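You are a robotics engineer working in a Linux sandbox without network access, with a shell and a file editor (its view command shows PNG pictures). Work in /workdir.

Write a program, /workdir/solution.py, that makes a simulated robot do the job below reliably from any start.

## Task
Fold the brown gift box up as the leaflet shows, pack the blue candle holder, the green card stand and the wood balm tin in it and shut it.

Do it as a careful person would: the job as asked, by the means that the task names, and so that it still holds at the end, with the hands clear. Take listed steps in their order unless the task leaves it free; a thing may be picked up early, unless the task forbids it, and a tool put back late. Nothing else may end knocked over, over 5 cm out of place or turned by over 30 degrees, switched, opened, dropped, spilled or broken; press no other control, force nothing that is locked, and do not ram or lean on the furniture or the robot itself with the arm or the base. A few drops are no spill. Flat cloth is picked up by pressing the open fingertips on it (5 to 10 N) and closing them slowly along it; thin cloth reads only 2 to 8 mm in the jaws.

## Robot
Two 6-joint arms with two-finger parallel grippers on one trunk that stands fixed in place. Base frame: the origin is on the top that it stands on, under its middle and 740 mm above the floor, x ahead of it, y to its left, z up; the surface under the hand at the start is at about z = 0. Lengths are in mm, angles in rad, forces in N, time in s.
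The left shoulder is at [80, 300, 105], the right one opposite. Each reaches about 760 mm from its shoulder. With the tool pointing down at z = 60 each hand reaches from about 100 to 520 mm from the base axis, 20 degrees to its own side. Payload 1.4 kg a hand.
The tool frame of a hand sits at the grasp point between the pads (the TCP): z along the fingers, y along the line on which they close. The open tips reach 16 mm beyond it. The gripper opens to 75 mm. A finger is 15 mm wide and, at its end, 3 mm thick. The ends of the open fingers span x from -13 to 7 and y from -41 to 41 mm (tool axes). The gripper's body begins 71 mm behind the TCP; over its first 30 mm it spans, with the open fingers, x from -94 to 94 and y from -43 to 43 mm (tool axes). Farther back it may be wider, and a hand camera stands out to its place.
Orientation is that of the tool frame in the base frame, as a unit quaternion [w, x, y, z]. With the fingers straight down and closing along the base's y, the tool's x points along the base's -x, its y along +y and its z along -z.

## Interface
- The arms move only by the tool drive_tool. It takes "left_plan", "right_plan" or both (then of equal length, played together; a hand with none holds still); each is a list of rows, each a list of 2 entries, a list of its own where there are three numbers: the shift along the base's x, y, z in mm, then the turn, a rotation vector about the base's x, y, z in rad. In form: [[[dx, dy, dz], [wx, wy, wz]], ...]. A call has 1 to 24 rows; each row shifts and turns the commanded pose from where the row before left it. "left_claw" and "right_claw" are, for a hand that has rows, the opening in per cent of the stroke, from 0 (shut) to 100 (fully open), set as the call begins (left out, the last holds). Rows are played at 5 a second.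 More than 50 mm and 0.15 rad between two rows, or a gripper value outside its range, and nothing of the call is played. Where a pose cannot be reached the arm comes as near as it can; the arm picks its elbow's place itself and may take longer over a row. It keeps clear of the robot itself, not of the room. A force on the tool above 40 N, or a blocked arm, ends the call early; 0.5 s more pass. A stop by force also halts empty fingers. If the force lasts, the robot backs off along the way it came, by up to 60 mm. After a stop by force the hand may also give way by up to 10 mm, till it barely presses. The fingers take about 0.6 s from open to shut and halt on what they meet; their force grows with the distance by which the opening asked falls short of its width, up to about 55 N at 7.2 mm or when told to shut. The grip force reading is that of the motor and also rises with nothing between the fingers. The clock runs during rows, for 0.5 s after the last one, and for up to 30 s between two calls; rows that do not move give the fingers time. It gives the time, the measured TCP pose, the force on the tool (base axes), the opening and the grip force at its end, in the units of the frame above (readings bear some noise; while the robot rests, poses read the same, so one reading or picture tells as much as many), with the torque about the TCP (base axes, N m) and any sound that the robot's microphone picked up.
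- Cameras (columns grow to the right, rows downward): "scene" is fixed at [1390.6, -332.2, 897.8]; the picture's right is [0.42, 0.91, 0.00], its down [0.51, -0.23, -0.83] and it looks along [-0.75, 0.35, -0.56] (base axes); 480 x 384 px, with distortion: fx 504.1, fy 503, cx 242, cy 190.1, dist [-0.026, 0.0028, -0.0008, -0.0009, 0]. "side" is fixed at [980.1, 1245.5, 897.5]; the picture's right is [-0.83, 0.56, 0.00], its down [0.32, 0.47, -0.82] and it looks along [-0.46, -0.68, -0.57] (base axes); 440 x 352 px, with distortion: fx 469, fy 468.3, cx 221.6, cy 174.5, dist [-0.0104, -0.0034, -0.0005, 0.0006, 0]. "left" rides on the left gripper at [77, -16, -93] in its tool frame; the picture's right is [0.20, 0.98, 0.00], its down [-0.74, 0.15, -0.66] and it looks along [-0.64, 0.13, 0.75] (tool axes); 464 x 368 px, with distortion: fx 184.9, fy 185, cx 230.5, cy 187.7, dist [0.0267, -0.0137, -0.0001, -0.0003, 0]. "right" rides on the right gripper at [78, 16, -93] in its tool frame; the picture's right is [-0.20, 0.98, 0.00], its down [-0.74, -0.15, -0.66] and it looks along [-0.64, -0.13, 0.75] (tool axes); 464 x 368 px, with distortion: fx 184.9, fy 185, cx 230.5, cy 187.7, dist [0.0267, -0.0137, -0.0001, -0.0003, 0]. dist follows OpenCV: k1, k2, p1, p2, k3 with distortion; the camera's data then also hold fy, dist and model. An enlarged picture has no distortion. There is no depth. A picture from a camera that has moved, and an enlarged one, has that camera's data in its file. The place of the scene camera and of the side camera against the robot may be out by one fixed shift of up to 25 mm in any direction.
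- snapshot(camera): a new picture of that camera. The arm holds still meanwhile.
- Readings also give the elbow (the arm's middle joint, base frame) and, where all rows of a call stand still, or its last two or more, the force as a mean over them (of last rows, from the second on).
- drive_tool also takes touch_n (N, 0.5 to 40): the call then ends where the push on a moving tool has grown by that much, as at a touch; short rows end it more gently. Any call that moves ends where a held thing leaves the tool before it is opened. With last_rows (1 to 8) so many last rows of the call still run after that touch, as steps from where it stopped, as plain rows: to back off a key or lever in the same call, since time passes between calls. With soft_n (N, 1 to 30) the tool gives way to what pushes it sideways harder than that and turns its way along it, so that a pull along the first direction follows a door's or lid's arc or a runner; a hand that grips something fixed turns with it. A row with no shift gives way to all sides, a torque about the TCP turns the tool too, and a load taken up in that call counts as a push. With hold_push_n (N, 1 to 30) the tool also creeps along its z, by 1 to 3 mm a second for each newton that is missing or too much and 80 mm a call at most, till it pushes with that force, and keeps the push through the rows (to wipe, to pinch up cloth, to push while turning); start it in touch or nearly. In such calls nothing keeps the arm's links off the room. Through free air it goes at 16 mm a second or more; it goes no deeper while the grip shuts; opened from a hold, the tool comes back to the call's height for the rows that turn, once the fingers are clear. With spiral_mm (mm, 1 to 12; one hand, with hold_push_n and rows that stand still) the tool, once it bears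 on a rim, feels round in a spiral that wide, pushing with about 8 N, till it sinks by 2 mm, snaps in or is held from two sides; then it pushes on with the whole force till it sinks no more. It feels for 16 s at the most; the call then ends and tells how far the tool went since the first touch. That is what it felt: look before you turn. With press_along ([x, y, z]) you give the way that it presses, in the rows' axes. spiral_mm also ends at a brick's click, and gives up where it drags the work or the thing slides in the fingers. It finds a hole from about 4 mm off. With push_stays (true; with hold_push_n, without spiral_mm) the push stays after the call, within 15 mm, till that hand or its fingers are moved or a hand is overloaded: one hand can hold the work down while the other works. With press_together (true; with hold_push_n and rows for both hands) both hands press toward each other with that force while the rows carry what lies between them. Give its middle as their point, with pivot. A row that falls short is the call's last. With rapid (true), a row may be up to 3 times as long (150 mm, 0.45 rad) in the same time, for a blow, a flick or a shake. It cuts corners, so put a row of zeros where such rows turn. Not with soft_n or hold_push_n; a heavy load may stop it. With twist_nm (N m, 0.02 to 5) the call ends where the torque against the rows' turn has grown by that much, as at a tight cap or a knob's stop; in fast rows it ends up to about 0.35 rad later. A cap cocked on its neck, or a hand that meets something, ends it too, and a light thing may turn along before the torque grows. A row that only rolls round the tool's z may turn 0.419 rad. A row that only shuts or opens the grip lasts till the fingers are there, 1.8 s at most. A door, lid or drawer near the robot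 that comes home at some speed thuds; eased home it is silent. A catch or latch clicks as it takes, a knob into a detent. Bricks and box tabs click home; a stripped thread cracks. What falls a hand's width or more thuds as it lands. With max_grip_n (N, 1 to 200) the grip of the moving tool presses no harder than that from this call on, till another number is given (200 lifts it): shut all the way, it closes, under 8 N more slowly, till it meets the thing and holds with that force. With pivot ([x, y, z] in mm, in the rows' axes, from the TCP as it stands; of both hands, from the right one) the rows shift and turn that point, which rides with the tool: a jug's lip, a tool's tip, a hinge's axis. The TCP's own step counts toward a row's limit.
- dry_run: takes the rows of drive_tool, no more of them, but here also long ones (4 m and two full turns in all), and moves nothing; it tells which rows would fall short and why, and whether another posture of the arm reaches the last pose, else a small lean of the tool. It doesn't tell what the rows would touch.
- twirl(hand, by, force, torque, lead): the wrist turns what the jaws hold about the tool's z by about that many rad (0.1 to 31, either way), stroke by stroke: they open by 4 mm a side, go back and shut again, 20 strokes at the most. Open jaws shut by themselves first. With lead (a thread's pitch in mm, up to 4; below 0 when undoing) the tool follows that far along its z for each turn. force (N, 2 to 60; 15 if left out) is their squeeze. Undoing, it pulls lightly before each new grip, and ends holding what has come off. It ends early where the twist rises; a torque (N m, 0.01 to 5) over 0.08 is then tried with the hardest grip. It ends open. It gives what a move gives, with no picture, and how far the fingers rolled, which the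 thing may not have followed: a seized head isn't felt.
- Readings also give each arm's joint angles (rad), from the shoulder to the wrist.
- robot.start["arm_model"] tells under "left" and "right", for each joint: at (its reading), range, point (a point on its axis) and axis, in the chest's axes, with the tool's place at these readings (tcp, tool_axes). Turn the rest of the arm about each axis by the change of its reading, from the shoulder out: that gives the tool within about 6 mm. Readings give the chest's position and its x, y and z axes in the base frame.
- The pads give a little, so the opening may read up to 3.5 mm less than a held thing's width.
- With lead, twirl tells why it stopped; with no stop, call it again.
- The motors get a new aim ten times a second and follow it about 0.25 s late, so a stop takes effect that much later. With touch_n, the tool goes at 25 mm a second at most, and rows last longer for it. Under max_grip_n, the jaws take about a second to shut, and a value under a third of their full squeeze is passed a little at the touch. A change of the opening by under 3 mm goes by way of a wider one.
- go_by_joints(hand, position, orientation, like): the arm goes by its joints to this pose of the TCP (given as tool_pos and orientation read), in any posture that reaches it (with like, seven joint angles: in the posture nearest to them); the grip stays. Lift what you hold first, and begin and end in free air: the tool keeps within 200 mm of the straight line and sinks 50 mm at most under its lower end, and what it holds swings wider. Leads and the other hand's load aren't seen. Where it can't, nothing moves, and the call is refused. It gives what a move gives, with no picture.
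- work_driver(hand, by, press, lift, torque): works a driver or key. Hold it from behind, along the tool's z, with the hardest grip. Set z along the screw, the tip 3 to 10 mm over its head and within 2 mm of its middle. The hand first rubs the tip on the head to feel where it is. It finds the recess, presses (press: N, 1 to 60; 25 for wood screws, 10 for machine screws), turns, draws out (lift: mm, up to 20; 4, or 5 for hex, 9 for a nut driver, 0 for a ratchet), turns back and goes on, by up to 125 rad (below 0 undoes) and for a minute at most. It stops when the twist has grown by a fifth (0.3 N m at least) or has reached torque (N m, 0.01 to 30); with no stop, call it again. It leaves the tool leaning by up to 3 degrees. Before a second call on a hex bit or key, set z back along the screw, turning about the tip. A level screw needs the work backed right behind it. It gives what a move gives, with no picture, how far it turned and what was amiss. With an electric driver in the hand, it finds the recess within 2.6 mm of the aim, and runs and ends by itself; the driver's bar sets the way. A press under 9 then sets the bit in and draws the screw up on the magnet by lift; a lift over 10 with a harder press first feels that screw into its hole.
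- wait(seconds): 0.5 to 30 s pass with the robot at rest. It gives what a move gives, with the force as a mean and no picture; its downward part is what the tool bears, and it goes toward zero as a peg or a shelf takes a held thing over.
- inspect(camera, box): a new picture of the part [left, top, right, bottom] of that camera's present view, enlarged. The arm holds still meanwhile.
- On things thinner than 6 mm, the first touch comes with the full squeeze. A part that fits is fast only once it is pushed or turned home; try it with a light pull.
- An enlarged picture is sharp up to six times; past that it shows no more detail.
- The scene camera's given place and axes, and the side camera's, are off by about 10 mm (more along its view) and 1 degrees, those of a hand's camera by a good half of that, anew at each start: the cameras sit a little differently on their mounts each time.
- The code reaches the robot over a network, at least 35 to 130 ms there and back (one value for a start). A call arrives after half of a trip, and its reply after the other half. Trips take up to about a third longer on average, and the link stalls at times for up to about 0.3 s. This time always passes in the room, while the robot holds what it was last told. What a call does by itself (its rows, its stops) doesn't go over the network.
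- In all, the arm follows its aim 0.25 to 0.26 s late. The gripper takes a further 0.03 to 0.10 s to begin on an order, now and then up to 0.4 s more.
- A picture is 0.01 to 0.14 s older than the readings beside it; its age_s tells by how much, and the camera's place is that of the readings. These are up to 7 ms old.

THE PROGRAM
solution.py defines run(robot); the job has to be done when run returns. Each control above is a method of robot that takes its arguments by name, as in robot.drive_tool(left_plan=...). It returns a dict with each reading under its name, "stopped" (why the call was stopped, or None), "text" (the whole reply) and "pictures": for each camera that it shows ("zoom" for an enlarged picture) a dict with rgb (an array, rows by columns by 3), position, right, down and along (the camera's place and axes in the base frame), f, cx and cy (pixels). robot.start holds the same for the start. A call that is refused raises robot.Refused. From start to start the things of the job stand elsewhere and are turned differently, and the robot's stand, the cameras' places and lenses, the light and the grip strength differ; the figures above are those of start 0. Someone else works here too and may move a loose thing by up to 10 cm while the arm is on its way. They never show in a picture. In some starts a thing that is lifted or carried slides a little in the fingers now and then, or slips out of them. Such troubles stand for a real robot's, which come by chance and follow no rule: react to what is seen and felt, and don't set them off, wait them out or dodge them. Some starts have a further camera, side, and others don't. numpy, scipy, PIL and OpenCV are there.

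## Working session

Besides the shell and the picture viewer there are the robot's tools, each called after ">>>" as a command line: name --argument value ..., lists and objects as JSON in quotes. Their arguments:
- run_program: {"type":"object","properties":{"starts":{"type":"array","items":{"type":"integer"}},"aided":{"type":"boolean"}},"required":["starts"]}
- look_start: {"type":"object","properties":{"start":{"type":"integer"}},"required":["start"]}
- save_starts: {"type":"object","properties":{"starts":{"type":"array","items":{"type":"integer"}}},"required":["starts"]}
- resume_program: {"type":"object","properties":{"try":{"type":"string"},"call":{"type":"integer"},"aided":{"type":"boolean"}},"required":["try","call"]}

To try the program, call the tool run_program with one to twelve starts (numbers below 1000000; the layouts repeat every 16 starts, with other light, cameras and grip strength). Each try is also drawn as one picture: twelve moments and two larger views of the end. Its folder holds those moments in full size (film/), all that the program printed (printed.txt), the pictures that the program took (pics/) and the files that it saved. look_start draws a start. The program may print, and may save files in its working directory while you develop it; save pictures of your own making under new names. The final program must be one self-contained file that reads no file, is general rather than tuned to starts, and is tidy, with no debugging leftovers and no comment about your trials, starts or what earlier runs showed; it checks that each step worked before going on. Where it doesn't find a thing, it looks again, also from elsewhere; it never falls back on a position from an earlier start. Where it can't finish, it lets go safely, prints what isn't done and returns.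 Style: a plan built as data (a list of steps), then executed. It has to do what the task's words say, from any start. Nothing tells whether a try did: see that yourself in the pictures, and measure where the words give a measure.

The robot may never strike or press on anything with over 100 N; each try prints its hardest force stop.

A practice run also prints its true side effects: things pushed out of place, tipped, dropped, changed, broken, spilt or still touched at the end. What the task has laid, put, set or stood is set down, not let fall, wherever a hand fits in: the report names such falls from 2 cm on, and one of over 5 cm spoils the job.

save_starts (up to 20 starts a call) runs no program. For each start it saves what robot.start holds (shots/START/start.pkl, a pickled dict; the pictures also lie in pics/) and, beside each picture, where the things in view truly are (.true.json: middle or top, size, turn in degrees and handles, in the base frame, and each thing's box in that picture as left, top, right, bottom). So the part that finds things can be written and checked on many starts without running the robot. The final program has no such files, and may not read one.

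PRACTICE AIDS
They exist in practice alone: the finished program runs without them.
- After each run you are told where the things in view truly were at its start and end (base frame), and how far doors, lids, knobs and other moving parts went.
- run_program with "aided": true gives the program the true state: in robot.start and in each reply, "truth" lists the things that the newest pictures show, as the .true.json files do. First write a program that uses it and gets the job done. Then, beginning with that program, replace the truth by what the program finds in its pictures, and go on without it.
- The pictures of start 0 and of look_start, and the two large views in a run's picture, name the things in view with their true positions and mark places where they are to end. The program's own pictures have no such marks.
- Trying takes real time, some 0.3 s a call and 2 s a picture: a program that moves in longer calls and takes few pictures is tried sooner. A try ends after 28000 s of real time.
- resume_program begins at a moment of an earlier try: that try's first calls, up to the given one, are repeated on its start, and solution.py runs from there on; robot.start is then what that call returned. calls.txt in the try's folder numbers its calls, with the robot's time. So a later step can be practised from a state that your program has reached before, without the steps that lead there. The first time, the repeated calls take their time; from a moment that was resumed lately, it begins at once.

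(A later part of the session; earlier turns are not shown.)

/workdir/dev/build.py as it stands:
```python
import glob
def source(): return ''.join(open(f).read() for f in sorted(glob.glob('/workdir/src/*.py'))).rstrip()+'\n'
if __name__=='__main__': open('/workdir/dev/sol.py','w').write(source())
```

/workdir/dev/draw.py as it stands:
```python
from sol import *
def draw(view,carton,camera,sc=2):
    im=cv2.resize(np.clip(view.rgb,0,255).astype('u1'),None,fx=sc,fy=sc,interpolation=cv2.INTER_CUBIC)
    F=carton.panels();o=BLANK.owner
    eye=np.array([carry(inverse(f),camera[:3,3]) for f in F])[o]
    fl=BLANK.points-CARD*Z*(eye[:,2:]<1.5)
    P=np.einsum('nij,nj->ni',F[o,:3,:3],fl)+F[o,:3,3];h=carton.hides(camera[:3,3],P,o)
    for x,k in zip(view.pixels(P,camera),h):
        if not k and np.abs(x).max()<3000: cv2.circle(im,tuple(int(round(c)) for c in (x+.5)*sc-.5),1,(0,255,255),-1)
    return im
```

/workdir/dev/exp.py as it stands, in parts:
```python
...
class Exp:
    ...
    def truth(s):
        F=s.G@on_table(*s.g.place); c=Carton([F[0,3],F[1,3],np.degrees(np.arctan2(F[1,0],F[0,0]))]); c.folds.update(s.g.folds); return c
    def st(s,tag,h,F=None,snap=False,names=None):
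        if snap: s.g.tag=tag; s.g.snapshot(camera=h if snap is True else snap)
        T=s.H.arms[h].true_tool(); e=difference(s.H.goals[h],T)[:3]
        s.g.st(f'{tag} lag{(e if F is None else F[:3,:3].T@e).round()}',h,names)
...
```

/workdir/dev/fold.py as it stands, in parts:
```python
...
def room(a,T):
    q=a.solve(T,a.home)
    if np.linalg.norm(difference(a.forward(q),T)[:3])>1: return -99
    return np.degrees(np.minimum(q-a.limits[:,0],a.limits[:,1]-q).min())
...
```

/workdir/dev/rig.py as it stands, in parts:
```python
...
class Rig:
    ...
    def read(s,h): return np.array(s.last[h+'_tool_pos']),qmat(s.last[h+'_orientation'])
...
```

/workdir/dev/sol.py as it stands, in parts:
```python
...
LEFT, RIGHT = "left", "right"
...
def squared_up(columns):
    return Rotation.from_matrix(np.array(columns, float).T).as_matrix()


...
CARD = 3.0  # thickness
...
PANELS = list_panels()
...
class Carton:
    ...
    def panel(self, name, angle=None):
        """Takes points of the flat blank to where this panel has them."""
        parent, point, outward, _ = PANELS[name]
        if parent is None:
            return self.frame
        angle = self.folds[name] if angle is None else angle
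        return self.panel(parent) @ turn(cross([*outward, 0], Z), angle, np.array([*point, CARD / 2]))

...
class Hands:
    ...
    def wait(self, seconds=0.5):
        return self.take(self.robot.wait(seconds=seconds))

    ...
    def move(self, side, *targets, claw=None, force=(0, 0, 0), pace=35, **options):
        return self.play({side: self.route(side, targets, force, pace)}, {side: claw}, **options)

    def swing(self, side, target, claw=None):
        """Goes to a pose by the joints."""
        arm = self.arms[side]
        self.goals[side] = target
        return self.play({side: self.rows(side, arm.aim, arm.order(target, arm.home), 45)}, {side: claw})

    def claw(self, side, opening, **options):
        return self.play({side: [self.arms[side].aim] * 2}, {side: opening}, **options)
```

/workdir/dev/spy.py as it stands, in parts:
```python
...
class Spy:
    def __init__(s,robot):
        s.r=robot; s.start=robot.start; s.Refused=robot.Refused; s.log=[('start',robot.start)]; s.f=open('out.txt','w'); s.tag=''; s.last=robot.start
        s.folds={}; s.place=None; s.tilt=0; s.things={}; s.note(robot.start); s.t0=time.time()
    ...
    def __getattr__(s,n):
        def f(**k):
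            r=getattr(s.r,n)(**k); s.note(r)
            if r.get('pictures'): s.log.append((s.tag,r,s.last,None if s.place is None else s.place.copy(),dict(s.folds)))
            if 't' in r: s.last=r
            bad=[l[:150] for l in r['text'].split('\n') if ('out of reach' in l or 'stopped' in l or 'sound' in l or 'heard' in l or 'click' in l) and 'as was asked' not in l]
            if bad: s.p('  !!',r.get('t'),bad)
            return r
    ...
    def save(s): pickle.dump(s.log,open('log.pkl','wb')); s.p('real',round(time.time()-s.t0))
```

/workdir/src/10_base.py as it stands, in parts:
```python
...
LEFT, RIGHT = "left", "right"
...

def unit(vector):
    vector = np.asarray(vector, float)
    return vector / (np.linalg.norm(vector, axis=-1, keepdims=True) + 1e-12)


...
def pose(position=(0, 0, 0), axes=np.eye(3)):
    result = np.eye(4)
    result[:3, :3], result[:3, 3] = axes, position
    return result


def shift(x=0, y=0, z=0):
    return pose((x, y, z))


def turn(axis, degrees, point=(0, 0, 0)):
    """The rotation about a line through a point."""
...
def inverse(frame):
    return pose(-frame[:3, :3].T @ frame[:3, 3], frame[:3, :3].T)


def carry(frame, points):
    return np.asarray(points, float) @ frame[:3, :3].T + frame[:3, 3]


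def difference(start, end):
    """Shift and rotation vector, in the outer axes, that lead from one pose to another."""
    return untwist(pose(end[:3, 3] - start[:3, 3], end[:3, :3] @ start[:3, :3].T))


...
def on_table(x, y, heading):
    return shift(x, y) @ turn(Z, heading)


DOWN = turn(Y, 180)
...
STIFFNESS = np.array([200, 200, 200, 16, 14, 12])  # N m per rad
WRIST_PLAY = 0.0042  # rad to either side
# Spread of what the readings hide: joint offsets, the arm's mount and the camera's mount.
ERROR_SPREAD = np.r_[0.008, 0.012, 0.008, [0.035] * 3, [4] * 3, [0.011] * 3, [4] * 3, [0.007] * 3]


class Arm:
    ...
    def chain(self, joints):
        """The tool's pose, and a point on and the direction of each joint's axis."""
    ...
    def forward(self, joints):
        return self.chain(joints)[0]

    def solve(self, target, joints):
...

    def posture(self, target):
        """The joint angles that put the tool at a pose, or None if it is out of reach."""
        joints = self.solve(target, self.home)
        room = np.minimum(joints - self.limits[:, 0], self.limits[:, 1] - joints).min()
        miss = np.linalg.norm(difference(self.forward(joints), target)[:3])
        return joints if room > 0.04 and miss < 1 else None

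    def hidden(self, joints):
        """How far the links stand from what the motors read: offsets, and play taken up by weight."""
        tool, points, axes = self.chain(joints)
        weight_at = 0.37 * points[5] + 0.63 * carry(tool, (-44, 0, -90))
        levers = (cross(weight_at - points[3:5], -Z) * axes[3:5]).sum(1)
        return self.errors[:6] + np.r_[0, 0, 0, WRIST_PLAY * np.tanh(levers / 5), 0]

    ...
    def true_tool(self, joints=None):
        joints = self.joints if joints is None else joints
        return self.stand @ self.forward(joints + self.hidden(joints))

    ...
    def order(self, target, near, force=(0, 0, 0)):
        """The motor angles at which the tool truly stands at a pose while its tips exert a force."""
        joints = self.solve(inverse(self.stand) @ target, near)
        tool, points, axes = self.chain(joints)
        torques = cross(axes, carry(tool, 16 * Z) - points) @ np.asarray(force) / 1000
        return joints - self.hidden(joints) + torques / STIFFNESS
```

>>> resume_program --try "021_start5" --call 64 --aided true

```text
start 5: the program ran to its end; ended at 210 s after 72 calls; force stops 0; side effects: none; picture: runs/022_start5/film.png
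truly, at the start (base frame, mm): brown gift box middle [338.0, 247.0, 2.0], turned 113.0 degrees; blue candle holder middle [324.0, -17.0, 14.0], turned 84.0 degrees; brown gift box inside top [336.0, 246.0, 3.0], turned 113.0 degrees; green card stand middle [409.0, -26.0, 14.0], turned 84.0 degrees; wood balm tin middle [494.0, -34.0, 14.0], turned 84.0 degrees; folded green t-shirt middle [455.0, -245.0, 31.0], turned 91.0 degrees; brown gift box front wall middle [436.0, 288.0, 2.0], turned to -0.0 degrees (shut 90.0, open 0.0); folded green t-shirt middle [445.0, -249.0, 10.0], turned 89.0 degrees; brown gift box wall top middle [462.0, 299.0, 2.0], turned to -0.0 degrees (shut 90.0, open 0.0); brown gift box inner wall middle [487.0, 309.0, 2.0], turned to 0.0 degrees (shut 90.0, open 0.0); brown gift box right front ear middle [394.0, 391.0, 2.0], turned to -0.0 degrees (shut 90.0, open 0.0); brown gift box right side middle [295.0, 349.0, 2.0], turned to 0.0 degrees (shut 90.0, open 0.0); brown gift box left front ear middle [480.0, 186.0, 2.0], turned to -0.0 degrees (shut 90.0, open 0.0); brown gift box left side middle [381.0, 144.0, 2.0], turned to 0.0 degrees (shut 90.0, open 0.0); blue t-shirt middle [208.0, -283.0, 31.0], its own corners (two of the hem, then the upper outer ends) [[285.0, -276.0, 1.0], [213.0, -286.0, 1.0], [157.0, -182.0, 1.0], [262.0, -358.0, 1.0]], the middle of its top edge [123.0, -259.0, 5.0], 20% lying open; brown gift box back wall middle [240.0, 205.0, 2.0], turned to -0.0 degrees (shut 90.0, open 0.0)
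truly, at the end (base frame, mm): brown gift box middle [360.0, 228.0, 2.0], turned 101.0 degrees; blue candle holder middle [324.0, -17.0, 14.0], turned 84.0 degrees; brown gift box inside top [358.0, 228.0, 3.0], turned 101.0 degrees; green card stand middle [409.0, -26.0, 14.0], turned 84.0 degrees; wood balm tin middle [494.0, -34.0, 14.0], turned 84.0 degrees; brown gift box left side middle [379.0, 130.0, 22.0], turned to 57.6 degrees (shut 90.0, open 0.0); brown gift box left front ear middle [484.0, 149.0, 21.0], turned to -3.2 degrees (shut 90.0, open 0.0); folded green t-shirt middle [455.0, -245.0, 31.0], turned 91.0 degrees; brown gift box front wall middle [464.0, 248.0, 2.0], turned to 0.1 degrees (shut 90.0, open 0.0); folded green t-shirt middle [445.0, -249.0, 10.0], turned 89.0 degrees; brown gift box left back ear middle [275.0, 109.0, 21.0], turned to -3.0 degrees (shut 90.0, open 0.0); brown gift box wall top middle [491.0, 254.0, 2.0], turned to -0.0 degrees (shut 90.0, open 0.0); brown gift box inner wall middle [518.0, 259.0, 2.0], turned to -0.0 degrees (shut 90.0, open 0.0); brown gift box back wall middle [255.0, 208.0, 2.0], turned to -0.0 degrees (shut 90.0, open 0.0); brown gift box right side middle [342.0, 321.0, 25.0], turned to 71.8 degrees (shut 90.0, open 0.0); grey order tray middle [409.0, -26.0, 6.0], turned 84.0 degrees
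truly, parts that move: brown gift box front wall turns from 90 (shut) to 0 (open) degrees: -0 at the start, -0 to 1.5 on the way, 0.1 at the end; brown gift box wall top turns from 90 (shut) to 0 (open) degrees: -0 at the start, -0 to -0 on the way, -0 at the end; brown gift box inner wall turns from 90 (shut) to 0 (open) degrees: 0 at the start, 0 to 0 on the way, -0 at the end; brown gift box right front ear turns from 90 (shut) to 0 (open) degrees: -0 at the start, -19.7 to 0.6 on the way, -8.2 at the end; brown gift box right side turns from 90 (shut) to 0 (open) degrees: 0 at the start, 0 to 143.9 on the way, 71.8 at the end; brown gift box left front ear turns from 90 (shut) to 0 (open) degrees: -0 at the start, -10.4 to -0 on the way, -3.2 at the end; brown gift box left side turns from 90 (shut) to 0 (open) degrees: 0 at the start, 0 to 143.7 on the way, 57.6 at the end; brown gift box back wall turns from 90 (shut) to 0 (open) degrees: -0 at the start, -1.2 to 0.2 on the way, -0 at the end
```

```bash
cd /workdir && ./o
```

```text
== runs/022_start5
135 25 lag[-2.  2.  1.] t=95.1 L F -0 -2 7 o2.0 | [345. 253.  19.] 0 fe+=-3 side+=134
[0.01, -0.1, 0.01] 50.8
off lag[-2.  1. -1.] t=100.0 L F -1 -1 -1 o30.3 | [346. 253.  20.] 0 fe+=-3 side+=75
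  !! 106.9 ['left hand out of reach, approached as far as the arm can: row 12 (row 12: joint 4 at its end (1 is at the shoulder); short by 3.0 mm and 0.087 rad)']
153 0 lag[0. 0. 0.] t=106.9 L F -7 9 9 o2.5 | [350. 252.  19.] 1 fe+=-11 side+=143
[-0.66, -0.3, 0.33] 50.9
off lag[ -5.   0. -16.] t=112.0 L F 1 -1 -2 o30.0 | [340. 261.  20.] 0 fe+=-4 side+=79
  !! 118.9 ['stopped in row 11 (left hand): the arm was blocked; the commanded pose is now the measured one']
153 25 lag[-0.  0. -0.] t=144.5 L F 0 1 2 o2.2 | [349. 258.  15.] 4 fe+=-20 side+=143
[-0.33, -0.3, 0.0] 50.9
off lag[-3.  2. -6.] t=149.5 L F 1 -0 -1 o30.0 | [341. 263.  20.] 0 fe+=-8 side+=78
  !! 150.8 ['left hand out of reach, approached as far as the arm can: row 3 (row 3: joint 4 at its end (1 is at the shoulder); short by 18.0 mm and 0.052 rad)']
  !! 152.8 ['left hand out of reach, approached as far as the arm can: row 7 (row 7: joint 4 at its end (1 is at the shoulder); short by 7.0 mm and 0.035 rad)']
135 0 lag[ -7.  -1. -11.] t=157.2 L F 2 0 0 o0.0 | [341. 261.  19.] 0 fe-=-3 side-=58
[0.01, 0.02, 0.03] 38.2
135 0 lag[ -7.  -1. -11.] t=161.6 L F -1 -1 1 o0.0 | [341. 260.  19.] 0 fe-=-3 side-=58
[0.05, 0.05, 0.06] 37.9
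135 0 lag[ -7.  -0. -11.] t=166.1 L F 2 1 1 o0.0 | [341. 260.  19.] 0 fe-=-3 side-=58
[0.04, 0.06, 0.01] 38.3
off lag[-2. -2. -5.] t=170.6 L F 0 0 -2 o30.0 | [346. 253.  17.] 0 fe-=-3 side-=58
  !! 171.9 ['left hand out of reach, approached as far as the arm can: row 1 (row 1: joint 4 at its end (1 is at the shoulder); short by 11.0 mm and 0.052 rad)']
  !! 172.8 ['left hand out of reach, approached as far as the arm can: row 1 (row 1: joint 4 at its end (1 is at the shoulder); short by 5.0 mm and 0.052 rad)']
153 0 lag[-3.  2. -6.] t=177.5 L F -0 1 4 o0.0 | [346. 252.  17.] 0 fe-=-3 side-=58
[0.01, 0.05, 0.0] 39.4
153 0 lag[-4.  1. -6.] t=183.2 L F 0 1 3 o0.0 | [346. 252.  17.] 0 fe-=-3 side-=58
[0.02, 0.08, 0.01] 39.6
153 0 lag[-3.  2. -6.] t=188.9 L F -0 -1 3 o0.0 | [346. 252.  17.] 0 fe-=-3 side-=58
[-0.01, 0.05, 0.01] 38.9
off lag[-2.  2. -2.] t=194.0 L F -1 0 -1 o29.9 | [352. 242.  15.] 0 fe-=-3 side-=58
  !! 195.3 ['left hand out of reach, approached as far as the arm can: row 1 (row 1: joint 4 at its end (1 is at the shoulder); short by 11.0 mm and 0.07 rad)']
  !! 196.1 ['left hand out of reach, approached as far as the arm can: row 1 (row 1: joint 4 at its end (1 is at the shoulder); short by 5.0 mm and 0.052 rad)']
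158 3 lag[-1. -2. -2.] t=204.7 L F 0 1 11 o0.0 | [352. 241.  14.] 0 fe-=-3 side-=58
[0.8, 0.15, -0.06] 39.4
off lag[-2. -2. -1.] t=210.4 L F -2 2 -1 o30.0 | [360. 228.  11.] 0 fe-=-3 side-=58
real 127
```

```bash
cd /workdir
python3 - <<'E'
import re
p='/workdir/src/10_base.py';s=open(p).read()
a=s.index('    def posture(');b=s.index('    def hidden(')
s=s[:a]+'''    def room(self, target):
        """By how many degrees the joints stay off their ends with the tool at a pose."""
        joints = self.solve(target, self.home)
        miss = np.linalg.norm(difference(self.forward(joints), target)[:3])
        return np.degrees(np.minimum(joints - self.limits[:, 0], self.limits[:, 1] - joints).min()) - 20 * miss

'''+s[b:]
s=s.replace('''        """The motor angles at which the tool truly stands at a pose while its tips exert a force."""
        joints = self.solve(inverse(self.stand) @ target, near)
        tool, points, axes = self.chain(joints)
''','''        """The motor angles at which the tool truly stands at a pose while its tips exert a force.

        Where the wrist does not bend that far, the tool leans about its tips.
        """
        target, joints = inverse(self.stand) @ target, near
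        for _ in range(8):
            joints = self.solve(target, joints)
            tool, points, axes = self.chain(joints)
            excess = joints[3] + max(0, -self.errors[3]) + WRIST_ROOM - self.limits[3, 1]
            if excess < 0.003:
                break
            target = turn(axes[3], -np.degrees(0.8 * excess), carry(target, TIP * Z)) @ target
''').replace('carry(tool, 16 * Z)','carry(tool, TIP * Z)').replace('WRIST_PLAY = 0.0042  # rad to either side\n','WRIST_PLAY = 0.0042  # rad to either side\nWRIST_ROOM = 0.06  # rad kept off the end of the wrist\'s pitch\nTIP = 16  # from the TCP to the fingertips\nOPEN = 75\n')
s=s.replace('''def unit(vector):''','''def sin(degrees):
    return np.sin(np.radians(degrees))


def cos(degrees):
    return np.cos(np.radians(degrees))


def stages(start, end, step):
    """Values from just after start up to end, at most a step apart."""
    return np.linspace(start, end, int(abs(end - start) / step) + 2)[1:]


def unit(vector):''')
open(p,'w').write(s)
E
cat > src/60_fold.py <<'E'
# ---------------------------------------------------------------- folding

def tips(crease, angle, out, off=0, roll=90, pitch=0):
    """The tool in line with a panel folded by an angle, its tips so far out from the crease."""
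    return (crease @ turn(Y, 90 - angle) @ shift(off, 0, out) @ turn(X, pitch) @ turn(Z, roll)
            @ shift(z=TIP) @ DOWN)


def depth(name):
    """How far a panel reaches out from its crease."""
    _, point, outward, outline = PANELS[name]
    return ((np.array(outline) - point) @ outward).max()


class Folder:
    def pick(self, side, choices, poses):
        """The first choice whose poses the arm reaches with ease, or else the best one."""
        return max(choices, key=lambda choice: min(10, *map(self.hands.arms[side].room, poses(*choice))))

    def raise_flap(self, name, alongs, lean=56, span=None):
        """Pinches a flat flap between its crease and its edge, and leans it up."""
        hands, span, down = self.hands, span or depth(name), (0, 0, -18)

        def at(angle, opening, out=0):
            return tips(crease @ shift(-2, along, CARD / 2), 90 + angle, out, opening / 2, roll)

        crease = self.carton.crease(name, 0)
        along, roll = self.pick(LEFT, [(a, r) for a in alongs for r in (90, -90)], lambda a, r: [
            tips(crease @ shift(y=a), angle, 0, span / 2, r) for angle in (87, 90 + lean)])
        hands.swing(LEFT, at(-2.5, span + 10, 62), claw=span + 10)
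        hands.move(LEFT, at(-2.5, span + 10, 4), pace=20)
        hands.move(LEFT, at(-2.5, span + 10), force=down, pace=4)
        hands.move(LEFT, *[at(-2.5, span + 2)] * 3, force=down, claw=0, max_grip_n=18)
        self.note("grip")
        hands.move(LEFT, *[at(angle, span) for angle in stages(0, lean, 5)], force=down)
        self.note("lean")
        held = hands.arms[LEFT].opening > span - 12
        hands.move(LEFT, *[at(angle, span) for angle in stages(lean, 25, 7)], force=down)
        hands.move(LEFT, at(25, span, 3), claw=span + 14, max_grip_n=200)
        hands.move(LEFT, at(20, span, 25), at(0, span, 62))
        return held

    def seize_flap(self, name, alongs, grip=22):
        """Takes a raised flap between the jaws and stands it upright; gives the place along the crease."""
        hands, out = self.hands, depth(name) - grip
        crease, rest = self.carton.crease(name, 0), self.carton.folds[name]
        angle, pitch, along, roll = self.pick(
            LEFT, [(t, p, a, r) for t in np.maximum(rest, (45, 52, 60)) for p in (0, 10, -10, 20, -20)
                   for a in alongs for r in (90, -90)],
            lambda t, p, a, r: [tips(crease @ shift(y=a), k, out + 10, 5, r, p) for k in (t, 145)])
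        crease = crease @ shift(y=along)
        gap = depth(name) * sin(angle - rest)
        hands.swing(LEFT, tips(crease, angle, depth(name) + 12, gap / 2, roll, pitch), claw=24 + gap)
        hands.move(LEFT, tips(crease, angle, out + gap / 3, gap / 2 - 2, roll, pitch), pace=10)
        self.note("in")
        hands.move(LEFT, tips(crease, angle, out, 0, roll, pitch), claw=0, max_grip_n=200)
        hands.wait()
        tool = inverse(crease) @ hands.arms[LEFT].true_tool()
        moved = tool[:3, 1] @ tool[:3, 3] / tool[0, 1]
        self.carton.place[:2] += moved * crease[:2, 0]
        crease = crease @ shift(moved)
        tip = carry(tool, TIP * Z) - moved * X
        out = np.hypot(tip[0], tip[2])
        self.note(f"seized {angle} p{pitch} a{along} r{roll} moved {moved:.0f} out {out:.0f}")
        hands.move(LEFT, *[tips(crease, t, out, 0, roll, pitch) for t in stages(angle, 90, 7)], force=(0, 0, -2))
        return along, out, roll, pitch

    def overbend(self, name, hold, goal=150, back=80):
        along, out, roll, pitch = hold
        hands, crease = self.hands, self.carton.crease(name, 0) @ shift(y=along)
        hands.move(LEFT, *[tips(crease, t, out, 0, roll, pitch) for t in stages(90, goal, 7)], force=(0, 0, -5))
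        self.note("over")
        hands.move(LEFT, *[tips(crease, t, out, 0, roll, pitch) for t in stages(goal, back, 7)], force=(0, 0, -2))
        hands.claw(LEFT, 26)
        hands.move(LEFT, tips(crease, back, 62, 0, roll, pitch))

    def slide(self, side, *places):
        """Slides the carton, which this hand holds, along the table."""
        grasp = inverse(self.carton.frame) @ self.hands.goals[side]
        for place in places:
            change = place - self.carton.place
            parts = stages(0, 1, 1 / (1e-6 + np.abs(change / [12, 12, 4]).max()))
            self.hands.move(side, *[on_table(*self.carton.place + part * change) @ grasp for part in parts])
            self.carton.place = np.array(place, float)

    def pin(self, side, spots, force=22, opening=60):
        """Presses the carton on the table at the best of some places, given with the tool's lean."""
        def at(u, v, heading, lean, roll, up=0):
            return (self.carton.frame @ shift(u, v, CARD + up + 6 * sin(lean)) @ turn(Z, heading) @ turn(Y, -lean)
                    @ turn(Z, roll) @ shift(z=TIP) @ DOWN)

        spot = self.pick(side, spots, lambda *spot: [at(*spot)])
        self.hands.swing(side, at(*spot, 70), claw=opening)
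        self.hands.move(side, at(*spot, 5))
        self.hands.move(side, at(*spot), force=(0, 0, -force), pace=4)

    def turn_ear(self, name, gap=9):
        """Sweeps an ear in with the back of one finger, and squeezes it against its side."""
        hands, opening = self.hands, 56
        side = PANELS[name][0]
        end = PANELS[name][2][0] * (-1 if name[-1] == "+" else 1)
        crease = self.carton.crease(side, 0) @ shift(y=78.4 * end)
        upright = 0.5 * (self.carton.folds[side] + 90)
        roll, = self.pick(LEFT, [(90,), (-90,)], lambda r: [tips(crease, 90, 0, 0, r, p) for p in (0,)])

        def at(angle, radius, jaws=opening, up=0):
            return tips(crease @ shift(y=end * radius * cos(angle)), upright, 33 + up, jaws / 2 - radius * sin(angle), roll)

        hands.swing(LEFT, at(-32, 42, up=32), claw=opening)
        hands.move(LEFT, at(-32, 42))
        hands.move(LEFT, *[at(angle, 36) for angle in stages(-20, 60, 15)])
        self.note("60")
        hands.move(LEFT, *[at(angle, 38) for angle in stages(60, 135, 15)])
        self.note("135")
        hands.move(LEFT, at(155, 36, 24), claw=24)
        hands.move(LEFT, at(168, 34, gap), claw=gap)
        self.note("squeezed")
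        hands.move(LEFT, at(150, 36, 36), claw=36)
        hands.move(LEFT, at(115, 40, opening, 6), at(100, 40, opening, 34), claw=opening)


E
cat > dev/aid.py <<'E'
from exp import *
class Aid(Folder):
    def __init__(s,robot):
        s.E=Exp(robot);s.g=s.E.g;s.hands=s.E.H;s.look()
    def look(s,*a,**k):
        s.g.snapshot(camera=LEFT);s.carton=s.E.truth()
    def note(s,tag,h=LEFT,cam=None): s.E.st(tag,h,None,cam or h)
    def zoom(s,p=(0,0,20),w=330,cams=('scene','side')):
        for c in cams: s.g.zoom(c,carry(s.carton.frame,p),w)
E
python3 dev/build.py
cat > solution.py <<'E'
import sys; sys.path.insert(0,'/workdir/dev')
from aid import *
def run(robot):
    J=Aid(robot);H=J.hands
    AL=(0,-25,25,-50,50)
    J.raise_flap('side-',AL);J.look();h=J.seize_flap('side-',AL);J.note('up');J.slide(LEFT,(428,255,0));J.note('slid');J.overbend('side-',h);J.look()
    J.raise_flap('side+',AL);J.look();h=J.seize_flap('side+',AL);J.note('up');J.slide(LEFT,(428,255,0));J.overbend('side+',h);J.note('end')
    J.g.save()
E
```

```text
(no output)
```

>>> run_program --starts '[5]' --aided true

```text
start 5: the program ran to its end; ended at 67 s after 56 calls; force stops 0; side effects: none; picture: runs/023_start5/film.png
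truly, at the start (base frame, mm): brown gift box middle [338.0, 247.0, 2.0], turned 113.0 degrees; blue candle holder middle [324.0, -17.0, 14.0], turned 84.0 degrees; brown gift box inside top [336.0, 246.0, 3.0], turned 113.0 degrees; green card stand middle [409.0, -26.0, 14.0], turned 84.0 degrees; wood balm tin middle [494.0, -34.0, 14.0], turned 84.0 degrees; folded green t-shirt middle [455.0, -245.0, 31.0], turned 91.0 degrees; brown gift box front wall middle [436.0, 288.0, 2.0], turned to -0.0 degrees (shut 90.0, open 0.0); folded green t-shirt middle [445.0, -249.0, 10.0], turned 89.0 degrees; brown gift box wall top middle [462.0, 299.0, 2.0], turned to -0.0 degrees (shut 90.0, open 0.0); brown gift box inner wall middle [487.0, 309.0, 2.0], turned to 0.0 degrees (shut 90.0, open 0.0); brown gift box right front ear middle [394.0, 391.0, 2.0], turned to -0.0 degrees (shut 90.0, open 0.0); brown gift box right side middle [295.0, 349.0, 2.0], turned to 0.0 degrees (shut 90.0, open 0.0); brown gift box left front ear middle [480.0, 186.0, 2.0], turned to -0.0 degrees (shut 90.0, open 0.0); brown gift box left side middle [381.0, 144.0, 2.0], turned to 0.0 degrees (shut 90.0, open 0.0); blue t-shirt middle [208.0, -283.0, 31.0], its own corners (two of the hem, then the upper outer ends) [[285.0, -276.0, 1.0], [213.0, -286.0, 1.0], [157.0, -182.0, 1.0], [262.0, -358.0, 1.0]], the middle of its top edge [123.0, -259.0, 5.0], 20% lying open; brown gift box back wall middle [240.0, 205.0, 2.0], turned to -0.0 degrees (shut 90.0, open 0.0)
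truly, at the end (base frame, mm): brown gift box middle [432.0, 257.0, 2.0], turned 90.0 degrees; blue candle holder middle [324.0, -17.0, 14.0], turned 84.0 degrees; brown gift box inside top [431.0, 257.0, 3.0], turned 90.0 degrees; green card stand middle [409.0, -26.0, 14.0], turned 84.0 degrees; wood balm tin middle [494.0, -34.0, 14.0], turned 84.0 degrees; brown gift box right side middle [433.0, 350.0, 25.0], turned to 73.5 degrees (shut 90.0, open 0.0); brown gift box right back ear middle [327.0, 351.0, 25.0], turned to -0.9 degrees (shut 90.0, open 0.0); brown gift box right front ear middle [540.0, 350.0, 25.0], turned to -0.9 degrees (shut 90.0, open 0.0); folded green t-shirt middle [455.0, -245.0, 31.0], turned 91.0 degrees; folded green t-shirt middle [445.0, -249.0, 10.0], turned 89.0 degrees; brown gift box back wall middle [326.0, 257.0, 2.0], turned to 0.1 degrees (shut 90.0, open 0.0); brown gift box front wall middle [539.0, 256.0, 2.0], turned to 0.2 degrees (shut 90.0, open 0.0); brown gift box wall top middle [566.0, 256.0, 2.0], turned to -0.0 degrees (shut 90.0, open 0.0); brown gift box left side middle [432.0, 163.0, 25.0], turned to 72.8 degrees (shut 90.0, open 0.0); brown gift box inner wall middle [594.0, 256.0, 2.0], turned to -0.0 degrees (shut 90.0, open 0.0); blue t-shirt middle [208.0, -283.0, 31.0], its own corners (two of the hem, then the upper outer ends) [[285.0, -276.0, 1.0], [213.0, -286.0, 1.0], [157.0, -182.0, 1.0], [262.0, -358.0, 1.0]], the middle of its top edge [123.0, -259.0, 5.0], 20% lying open
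truly, parts that move: brown gift box front wall turns from 90 (shut) to 0 (open) degrees: -0 at the start, -0 to 0.3 on the way, 0.2 at the end; brown gift box wall top turns from 90 (shut) to 0 (open) degrees: -0 at the start, -0 to -0 on the way, -0 at the end; brown gift box inner wall turns from 90 (shut) to 0 (open) degrees: 0 at the start, 0 to 0 on the way, -0 at the end; brown gift box right front ear turns from 90 (shut) to 0 (open) degrees: -0 at the start, -7.3 to 0.1 on the way, -0.9 at the end; brown gift box right side turns from 90 (shut) to 0 (open) degrees: 0 at the start, 0 to 141.9 on the way, 73.5 at the end; brown gift box left front ear turns from 90 (shut) to 0 (open) degrees: -0 at the start, -6.7 to -0 on the way, -0.9 at the end; brown gift box left side turns from 90 (shut) to 0 (open) degrees: 0 at the start, 0 to 141.2 on the way, 72.8 at the end; brown gift box back wall turns from 90 (shut) to 0 (open) degrees: -0 at the start, -0.2 to 0.2 on the way, 0.1 at the end
```

```bash
cd /workdir && ./o
```

```text
== runs/023_start5
grip lag[ 0.  0. -5.] t=7.1 L F 1 -1 25 o53.2 | [339. 245.  23.] 0 
lean lag[-0. -0. -4.] t=10.3 L F 4 -2 19 o44.7 | [338. 246.  23.] 0 side-=60
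in lag[-2. -0. -1.] t=19.4 L F 2 -3 -0 o52.3 | [337. 247.  23.] 0 side-=25
seized 60.0 p20 a0 r90 moved -14 out 36 lag[-4.  7.  6.] t=21.9 L F 0 -2 6 o3.0 | [327. 270.  24.] 0 side-=48
up lag[-5.  7.  4.] t=23.6 L F -3 -2 23 o2.1 | [328. 275.  23.] 0 side-=82
slid lag[-8. 11.  4.] t=26.1 L F -7 1 13 o2.6 | [421. 279.   3.] 0 side-=79
over lag[ 1. -3.  7.] t=28.5 L F -2 -1 11 o2.8 | [435. 250.   0.] 0 be-=-7 fe-=-7 side-=141
grip lag[-0.  1. -4.] t=40.6 L F 1 2 23 o48.0 | [436. 251.   0.] 0 side-=73
lean lag[-0. -0. -5.] t=44.2 L F -0 2 19 o44.8 | [436. 251.   0.] 0 side+=60 side-=73
in lag[-2.  2. -3.] t=53.6 L F 2 4 1 o38.6 | [436. 250.  -1.] 0 side+=27 side-=73?
seized 45.0 p-10 a0 r-90 moved -7 out 32 lag[-2. -3.  3.] t=56.0 L F 2 2 3 o1.9 | [435. 244.  -1.] 0 side+=43 side-=73
up lag[-0. -1.  0.] t=58.1 L F 2 1 4 o1.9 | [435. 241.  -2.] 0 side+=88 side-=73
over lag[ 2. -1.  2.] t=61.6 L F -2 1 11 o4.1 | [434. 254.  -1.] 0 be+=-7 fe+=-7 side+=142 side-=73
end lag[ 1. -1. -4.] t=66.8 L F -1 -0 -1 o25.9 | [432. 257.   0.] 0 side+=74 side-=73
real 78
```

```bash
cd /workdir && python3 - <<'E'
p='/workdir/src/60_fold.py';s=open(p).read()
s=s.replace("tips(crease, angle, out + gap / 3, gap / 2 - 2, roll, pitch)","tips(crease, angle, max(out, (4 + (gap + 13) * cos(angle)) / sin(angle)), gap / 2 - 2, roll, pitch)")
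s=s.replace('''force=(0, 0, -2))
        return along''','''force=(0, 0, -2))
        out += max(0, hands.arms[LEFT].force[2] - 6) / 3.5
        hands.move(LEFT, tips(crease, 90, out, 0, roll, pitch))
        return along''')
open(p,'w').write(s)
E
python3 dev/build.py
cat > solution.py <<'E'
import sys; sys.path.insert(0,'/workdir/dev')
from aid import *
def run(robot):
    J=Aid(robot);H=J.hands
    J.pin(RIGHT,[(-225,-20,90,l,0) for l in(25,30,35)]);J.note('pin',RIGHT)
    for n in('front ear+','front ear-','back ear-','back ear+'):
        J.look();J.turn_ear(n);J.note('off '+n)
    J.zoom((-50,0,30),600)
    J.g.save()
E
```

```text
(no output)
```

>>> resume_program --try "023_start5" --call 56 --aided true

```text
start 5: the program ran to its end; ended at 119 s after 63 calls; force stops 0; side effects: carton lid is still touched; picture: runs/024_start5/film.png
truly, at the start (base frame, mm): brown gift box middle [338.0, 247.0, 2.0], turned 113.0 degrees; blue candle holder middle [324.0, -17.0, 14.0], turned 84.0 degrees; brown gift box inside top [336.0, 246.0, 3.0], turned 113.0 degrees; green card stand middle [409.0, -26.0, 14.0], turned 84.0 degrees; wood balm tin middle [494.0, -34.0, 14.0], turned 84.0 degrees; folded green t-shirt middle [455.0, -245.0, 31.0], turned 91.0 degrees; brown gift box front wall middle [436.0, 288.0, 2.0], turned to -0.0 degrees (shut 90.0, open 0.0); folded green t-shirt middle [445.0, -249.0, 10.0], turned 89.0 degrees; brown gift box wall top middle [462.0, 299.0, 2.0], turned to -0.0 degrees (shut 90.0, open 0.0); brown gift box inner wall middle [487.0, 309.0, 2.0], turned to 0.0 degrees (shut 90.0, open 0.0); brown gift box right front ear middle [394.0, 391.0, 2.0], turned to -0.0 degrees (shut 90.0,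 open 0.0); brown gift box right side middle [295.0, 349.0, 2.0], turned to 0.0 degrees (shut 90.0, open 0.0); brown gift box left front ear middle [480.0, 186.0, 2.0], turned to -0.0 degrees (shut 90.0, open 0.0); brown gift box left side middle [381.0, 144.0, 2.0], turned to 0.0 degrees (shut 90.0, open 0.0); blue t-shirt middle [208.0, -283.0, 31.0], its own corners (two of the hem, then the upper outer ends) [[285.0, -276.0, 1.0], [213.0, -286.0, 1.0], [157.0, -182.0, 1.0], [262.0, -358.0, 1.0]], the middle of its top edge [123.0, -259.0, 5.0], 20% lying open; brown gift box back wall middle [240.0, 205.0, 2.0], turned to -0.0 degrees (shut 90.0, open 0.0)
truly, at the end (base frame, mm): brown gift box middle [433.0, 256.0, 2.0], turned 90.0 degrees; blue candle holder middle [324.0, -17.0, 14.0], turned 84.0 degrees; brown gift box inside top [431.0, 256.0, 3.0], turned 90.0 degrees; green card stand middle [409.0, -26.0, 14.0], turned 84.0 degrees; wood balm tin middle [494.0, -34.0, 14.0], turned 84.0 degrees; brown gift box lid middle [226.0, 258.0, 1.0], turned to 0.9 degrees (shut 90.0, open 0.0); brown gift box right back ear middle [328.0, 347.0, 27.0], turned to 7.0 degrees (shut 90.0, open 0.0); brown gift box left lid wing middle [222.0, 157.0, 2.0], turned to 0.3 degrees (shut 90.0, open 0.0); brown gift box lid flap middle [129.0, 258.0, 1.0], turned to 0.2 degrees (shut 90.0, open 0.0); brown gift box right side middle [434.0, 349.0, 26.0], turned to 73.5 degrees (shut 90.0, open 0.0); brown gift box back wall middle [327.0, 257.0, 2.0], turned to -1.2 degrees (shut 90.0, open 0.0); brown gift box right lid wing middle [223.0, 358.0, 2.0], turned to 0.1 degrees (shut 90.0, open 0.0); brown gift box left back ear middle [326.0, 162.0, 26.0], turned to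 -1.0 degrees (shut 90.0, open 0.0); brown gift box right front ear middle [541.0, 348.0, 25.0], turned to -0.3 degrees (shut 90.0, open 0.0); brown gift box left side middle [432.0, 162.0, 25.0], turned to 72.7 degrees (shut 90.0, open 0.0); brown gift box front wall middle [539.0, 255.0, 2.0], turned to 0.4 degrees (shut 90.0, open 0.0)
truly, parts that move: brown gift box front wall turns from 90 (shut) to 0 (open) degrees: -0 at the start, -0 to 1.3 on the way, 0.4 at the end; brown gift box wall top turns from 90 (shut) to 0 (open) degrees: -0 at the start, -0 to -0 on the way, -0 at the end; brown gift box inner wall turns from 90 (shut) to 0 (open) degrees: 0 at the start, 0 to 0 on the way, -0 at the end; brown gift box right front ear turns from 90 (shut) to 0 (open) degrees: -0 at the start, -7.3 to 0.6 on the way, -0.3 at the end; brown gift box right side turns from 90 (shut) to 0 (open) degrees: 0 at the start, 0 to 141.9 on the way, 73.5 at the end; brown gift box left front ear turns from 90 (shut) to 0 (open) degrees: -0 at the start, -6.7 to -0 on the way, -0.9 at the end; brown gift box left side turns from 90 (shut) to 0 (open) degrees: 0 at the start, 0 to 141.2 on the way, 72.7 at the end; brown gift box back wall turns from 90 (shut) to 0 (open) degrees: -0 at the start, -5.8 to 0.2 on the way, -1.2 at the end
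```

```bash
cd /workdir && ./o 3,4,5,6,13,14,15,21,22,23 4 0.7
```

```text
== runs/024_start5
  !! 72.2 ['right hand out of reach, approached as far as the arm can: row 17 (row 17: the arm would meet the other arm; short by 7.0 mm and 0.017 rad)']
pin lag[  0.  -6. -14.] t=77.4 R F -1 -2 32 o60.2 | [432. 257.   0.] 0 side+=74 side-=73?
  !! 83.4 ['left hand out of reach, approached as far as the arm can: row 1 (row 1: the arm would meet the other arm; short by 10.0 mm and 0.0 rad)']
60 lag[0. 0. 0.] t=83.4 L F 3 2 1 o56.1 | [432. 257.   0.] 0 side+=73 side-=73?
  !! 84.7 ['left hand out of reach, approached as far as the arm can: row 1 (row 1: the arm would meet the other arm; short by 20.0 mm and 0.07 rad)']
135 lag[0. 0. 0.] t=84.7 L F 4 2 1 o56.1 | [432. 257.   0.] 0 side+=73 side-=73?
  !! 85.5 ['left hand out of reach, approached as far as the arm can: row 1 (row 1: the arm would meet the other arm; short by 22.0 mm and 0.035 rad)']
  !! 86.8 ['left hand out of reach, approached as far as the arm can: row 1 (row 1: the arm would meet the other arm; short by 25.0 mm and 0.035 rad)']
squeezed lag[0. 0. 0.] t=86.8 L F 4 2 -1 o8.4 | [432. 257.   0.] 0 side+=73 side-=73?
  !! 88.2 ['left hand out of reach, approached as far as the arm can: row 1 (row 1: the arm would meet the other arm; short by 24.0 mm and 0.035 rad)']
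  !! 89.1 ['left hand out of reach, approached as far as the arm can: row 1 (row 1: the arm would meet the other arm; short by 24.0 mm and 0.035 rad)']
off front ear+ lag[0. 0. 0.] t=89.1 L F -3 -1 -1 o56.0 | [432. 257.   0.] 0 side+=73 side-=73?
  !! 90.3 ['left hand out of reach, approached as far as the arm can: row 1 (row 1: the arm would meet the other arm; short by 39.0 mm and 0.035 rad)']
  !! 91.5 ['left hand out of reach, approached as far as the arm can: row 1 (row 1: the arm would meet the other arm; short by 32.0 mm and 0.035 rad)']
  !! 93.3 ['left hand out of reach, approached as far as the arm can: row 1 (row 1: the arm would meet the other arm; short by 29.0 mm and 0.035 rad)']
60 lag[0. 0. 0.] t=93.3 L F -3 -0 0 o56.0 | [432. 257.   0.] 0 side+=73 side-=73?
  !! 94.4 ['left hand out of reach, approached as far as the arm can: row 1 (row 1: the arm would meet the other arm; short by 27.0 mm and 0.035 rad)']
135 lag[0. 0. 0.] t=94.4 L F -3 -0 0 o56.0 | [432. 257.   0.] 0 side+=73 side-=73?
  !! 95.8 ['left hand out of reach, approached as far as the arm can: row 1 (row 1: the arm would meet the other arm; short by 30.0 mm and 0.035 rad)']
  !! 96.6 ['left hand out of reach, approached as far as the arm can: row 1 (row 1: the arm would meet the other arm; short by 29.0 mm and 0.035 rad)']
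squeezed lag[0. 0. 0.] t=96.6 L F -4 -1 -2 o8.3 | [432. 257.   0.] 0 side+=73 side-=73?
  !! 98.0 ['left hand out of reach, approached as far as the arm can: row 1 (row 1: the arm would meet the other arm; short by 30.0 mm and 0.035 rad)']
  !! 99.3 ['left hand out of reach, approached as far as the arm can: row 1 (row 1: the arm would meet the other arm; short by 28.0 mm and 0.035 rad)']
off front ear- lag[0. 0. 0.] t=99.3 L F 4 2 0 o56.4 | [432. 257.   0.] 0 side+=73 side-=73?
  !! 100.3 ['left hand out of reach, approached as far as the arm can: row 1 (row 1: the arm would meet the other arm; short by 42.0 mm and 0.035 rad)']
  !! 101.1 ['left hand out of reach, approached as far as the arm can: row 1 (row 1: the arm would meet the other arm; short by 28.0 mm and 0.017 rad)']
  !! 101.9 ['left hand out of reach, approached as far as the arm can: row 1 (row 1: the arm would meet the other arm; short by 31.0 mm and 0.017 rad)']
60 lag[0. 0. 0.] t=101.9 L F 3 1 0 o56.4 | [432. 257.   0.] 0 side+=73 side-=73?
  !! 102.8 ['left hand out of reach, approached as far as the arm can: row 1 (row 1: the arm would meet the other arm; short by 29.0 mm and 0.035 rad)']
135 lag[0. 0. 0.] t=102.8 L F 3 1 1 o56.4 | [432. 257.   0.] 0 side+=73 side-=73?
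  !! 103.7 ['left hand out of reach, approached as far as the arm can: row 1 (row 1: the arm would meet the other arm; short by 31.0 mm and 0.035 rad)']
  !! 104.5 ['left hand out of reach, approached as far as the arm can: row 1 (row 1: the arm would meet the other arm; short by 29.0 mm and 0.035 rad)']
squeezed lag[0. 0. 0.] t=104.5 L F -4 -0 -1 o8.7 | [432. 257.   0.] 0 side+=73 side-=73?
  !! 105.9 ['left hand out of reach, approached as far as the arm can: row 1 (row 1: the arm would meet the other arm; short by 31.0 mm and 0.035 rad)']
  !! 107.2 ['left hand out of reach, approached as far as the arm can: row 1 (row 1: the arm would meet the other arm; short by 30.0 mm and 0.035 rad)']
off back ear- lag[0. 0. 0.] t=107.2 L F -4 -1 -0 o55.7 | [432. 257.   0.] 0 side+=73 side-=73?
60 lag[-14.   7.   1.] t=112.1 L F -6 4 -1 o55.3 | [432. 257.   0.] 1 back=-5 be+=21 lid=4 side+=107 side-=73
135 lag[-28.   6.   6.] t=114.0 L F -7 1 3 o55.4 | [433. 256.   0.] 1 back=-6 be+=16 lid=4 side+=113 side-=73
squeezed lag[-7.  4.  0.] t=116.4 L F -1 1 -0 o8.6 | [433. 256.   0.] 0 be+=7 side+=91 side-=73
off back ear+ lag[-2.  2. -2.] t=118.7 L F 1 -1 -1 o56.5 | [433. 256.   0.] 0 be+=7 side+=74 side-=73
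real 59
```

View /workdir/pics/m0.png

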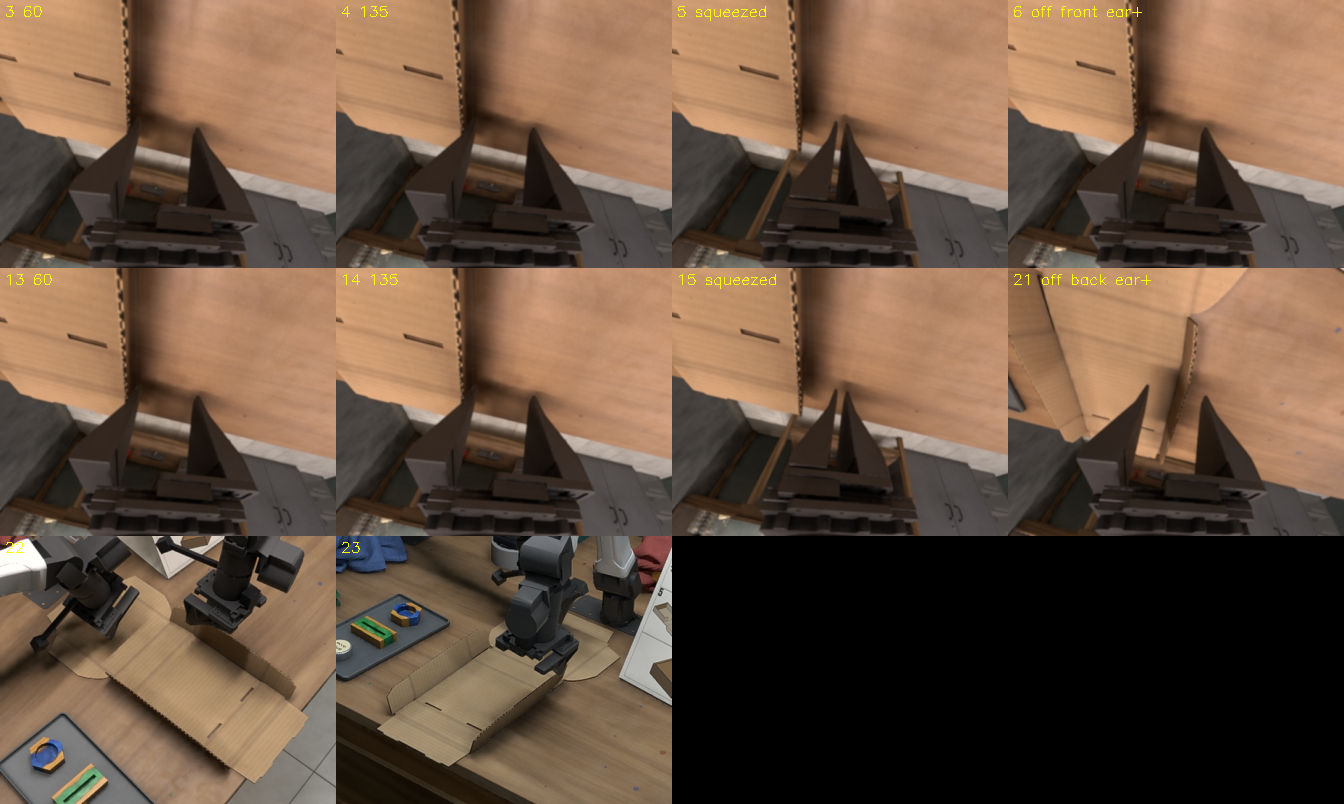

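```bash
cd /workdir
python3 - <<'E'
p='/workdir/src/60_fold.py';s=open(p).read()
s=s[:s.index('    def pin(')]+'''    def prong(self, u, v, z, tilt=52, opening=40, yaw=0):
        """The right tool as it comes from the front, its lower fingertip at a place on the carton."""
        return (self.carton.frame @ shift(u, v, z) @ turn(Z, yaw) @ turn(Y, tilt) @ shift(-opening / 2 - 3, 0, TIP)
                @ turn(Z, 90) @ DOWN)

    def turn_ear(self, name, goal=155):
        """Takes an ear by its upper edge and turns it in about its crease."""
        hands, carton, side = self.hands, self.carton, PANELS[name][0]
        end, sign = PANELS[name][2][0], PANELS[side][2][1]

        def at(angle, lean, flip, up=0):
            ear = carton.panel(side, lean) @ turn(-end * Y, angle, np.array([78.4 * end, 0, CARD / 2]))
            return ear @ pose([end * (78.4 + (34 if flip < 0 else 46)), sign * (86.5 + 28 + TIP + up), CARD / 2],
                              squared_up([flip * end * X, flip * end * sign * Z, -sign * Y]))

        rest, lean = max(carton.folds[name], 8), carton.folds[side]
        flip, = self.pick(LEFT, [(-1,), (1,)], lambda f: [at(a, 90, f) for a in stages(rest, goal, 25)])
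        hands.swing(LEFT, at(rest, (lean + 90) / 2, flip, 38), claw=34)
        hands.move(LEFT, at(rest, (lean + 90) / 2, flip), pace=15)
        hands.move(LEFT, at(rest, 88, flip), claw=0, max_grip_n=200)
        self.note(f"has {name} {flip}")
        hands.move(LEFT, *[at(angle, 88, flip) for angle in stages(rest, goal, 7)])
        self.note("turned")
        hands.move(LEFT, *[at(angle, 88, flip) for angle in stages(goal, 90, 7)])
        hands.claw(LEFT, 24)
        hands.move(LEFT, at(90, 88, flip, 45))


'''
open(p,'w').write(s)
p='/workdir/dev/spy.py';s=open(p).read()
s=s.replace("if bad: s.p('  !!',r.get('t'),bad)","""if bad:
                s.p('  !!',r.get('t'),[b.replace('out of reach, approached as far as the arm can','').replace('(the readings are from after the stop); the commanded pose is now the','') for b in bad]); s.nbad+=1
                if s.nbad>s.maxbad: s.save(); raise SystemError('too many')""").replace("s.tag=''; s.last","s.tag=''; s.nbad=0; s.maxbad=5; s.last")
open(p,'w').write(s)
E
python3 dev/build.py
cat > solution.py <<'E'
import sys; sys.path.insert(0,'/workdir/dev')
from aid import *
def run(robot):
    J=Aid(robot);H=J.hands
    H.swing(LEFT,held(H.arms[LEFT],(400,200,120),10,0,0));J.look()
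    h=J.seize_flap('side-',(-50,))
    for p in((550,250,-15),(560,270,-30),(545,305,-45),(510,320,-60),(420,320,-90),(370,325,-103)): J.slide(LEFT,p);J.note(str(p))
    H.claw(LEFT,30);H.move(LEFT,shift(z=40)@H.goals[LEFT]);J.look()
    J.g.p('calls',len(J.g.log))
    for n,v in(('back ear-',-40),('back ear+',None),('front ear+',None),('front ear-',50)):
        if v is not None:
            if v>0: H.move(RIGHT,shift(z=20)@H.goals[RIGHT],J.prong(165,v,25))
            else: H.swing(RIGHT,J.prong(220,v,80),claw=40)
            H.move(RIGHT,J.prong(165,v,8));H.move(RIGHT,J.prong(165,v,3),force=(0,0,-15),pace=4);J.note('pin',RIGHT)
        J.look();J.turn_ear(n);J.note('off')
    J.zoom((30,0,30),500)
    J.g.save()
E
```

```text
(no output)
```

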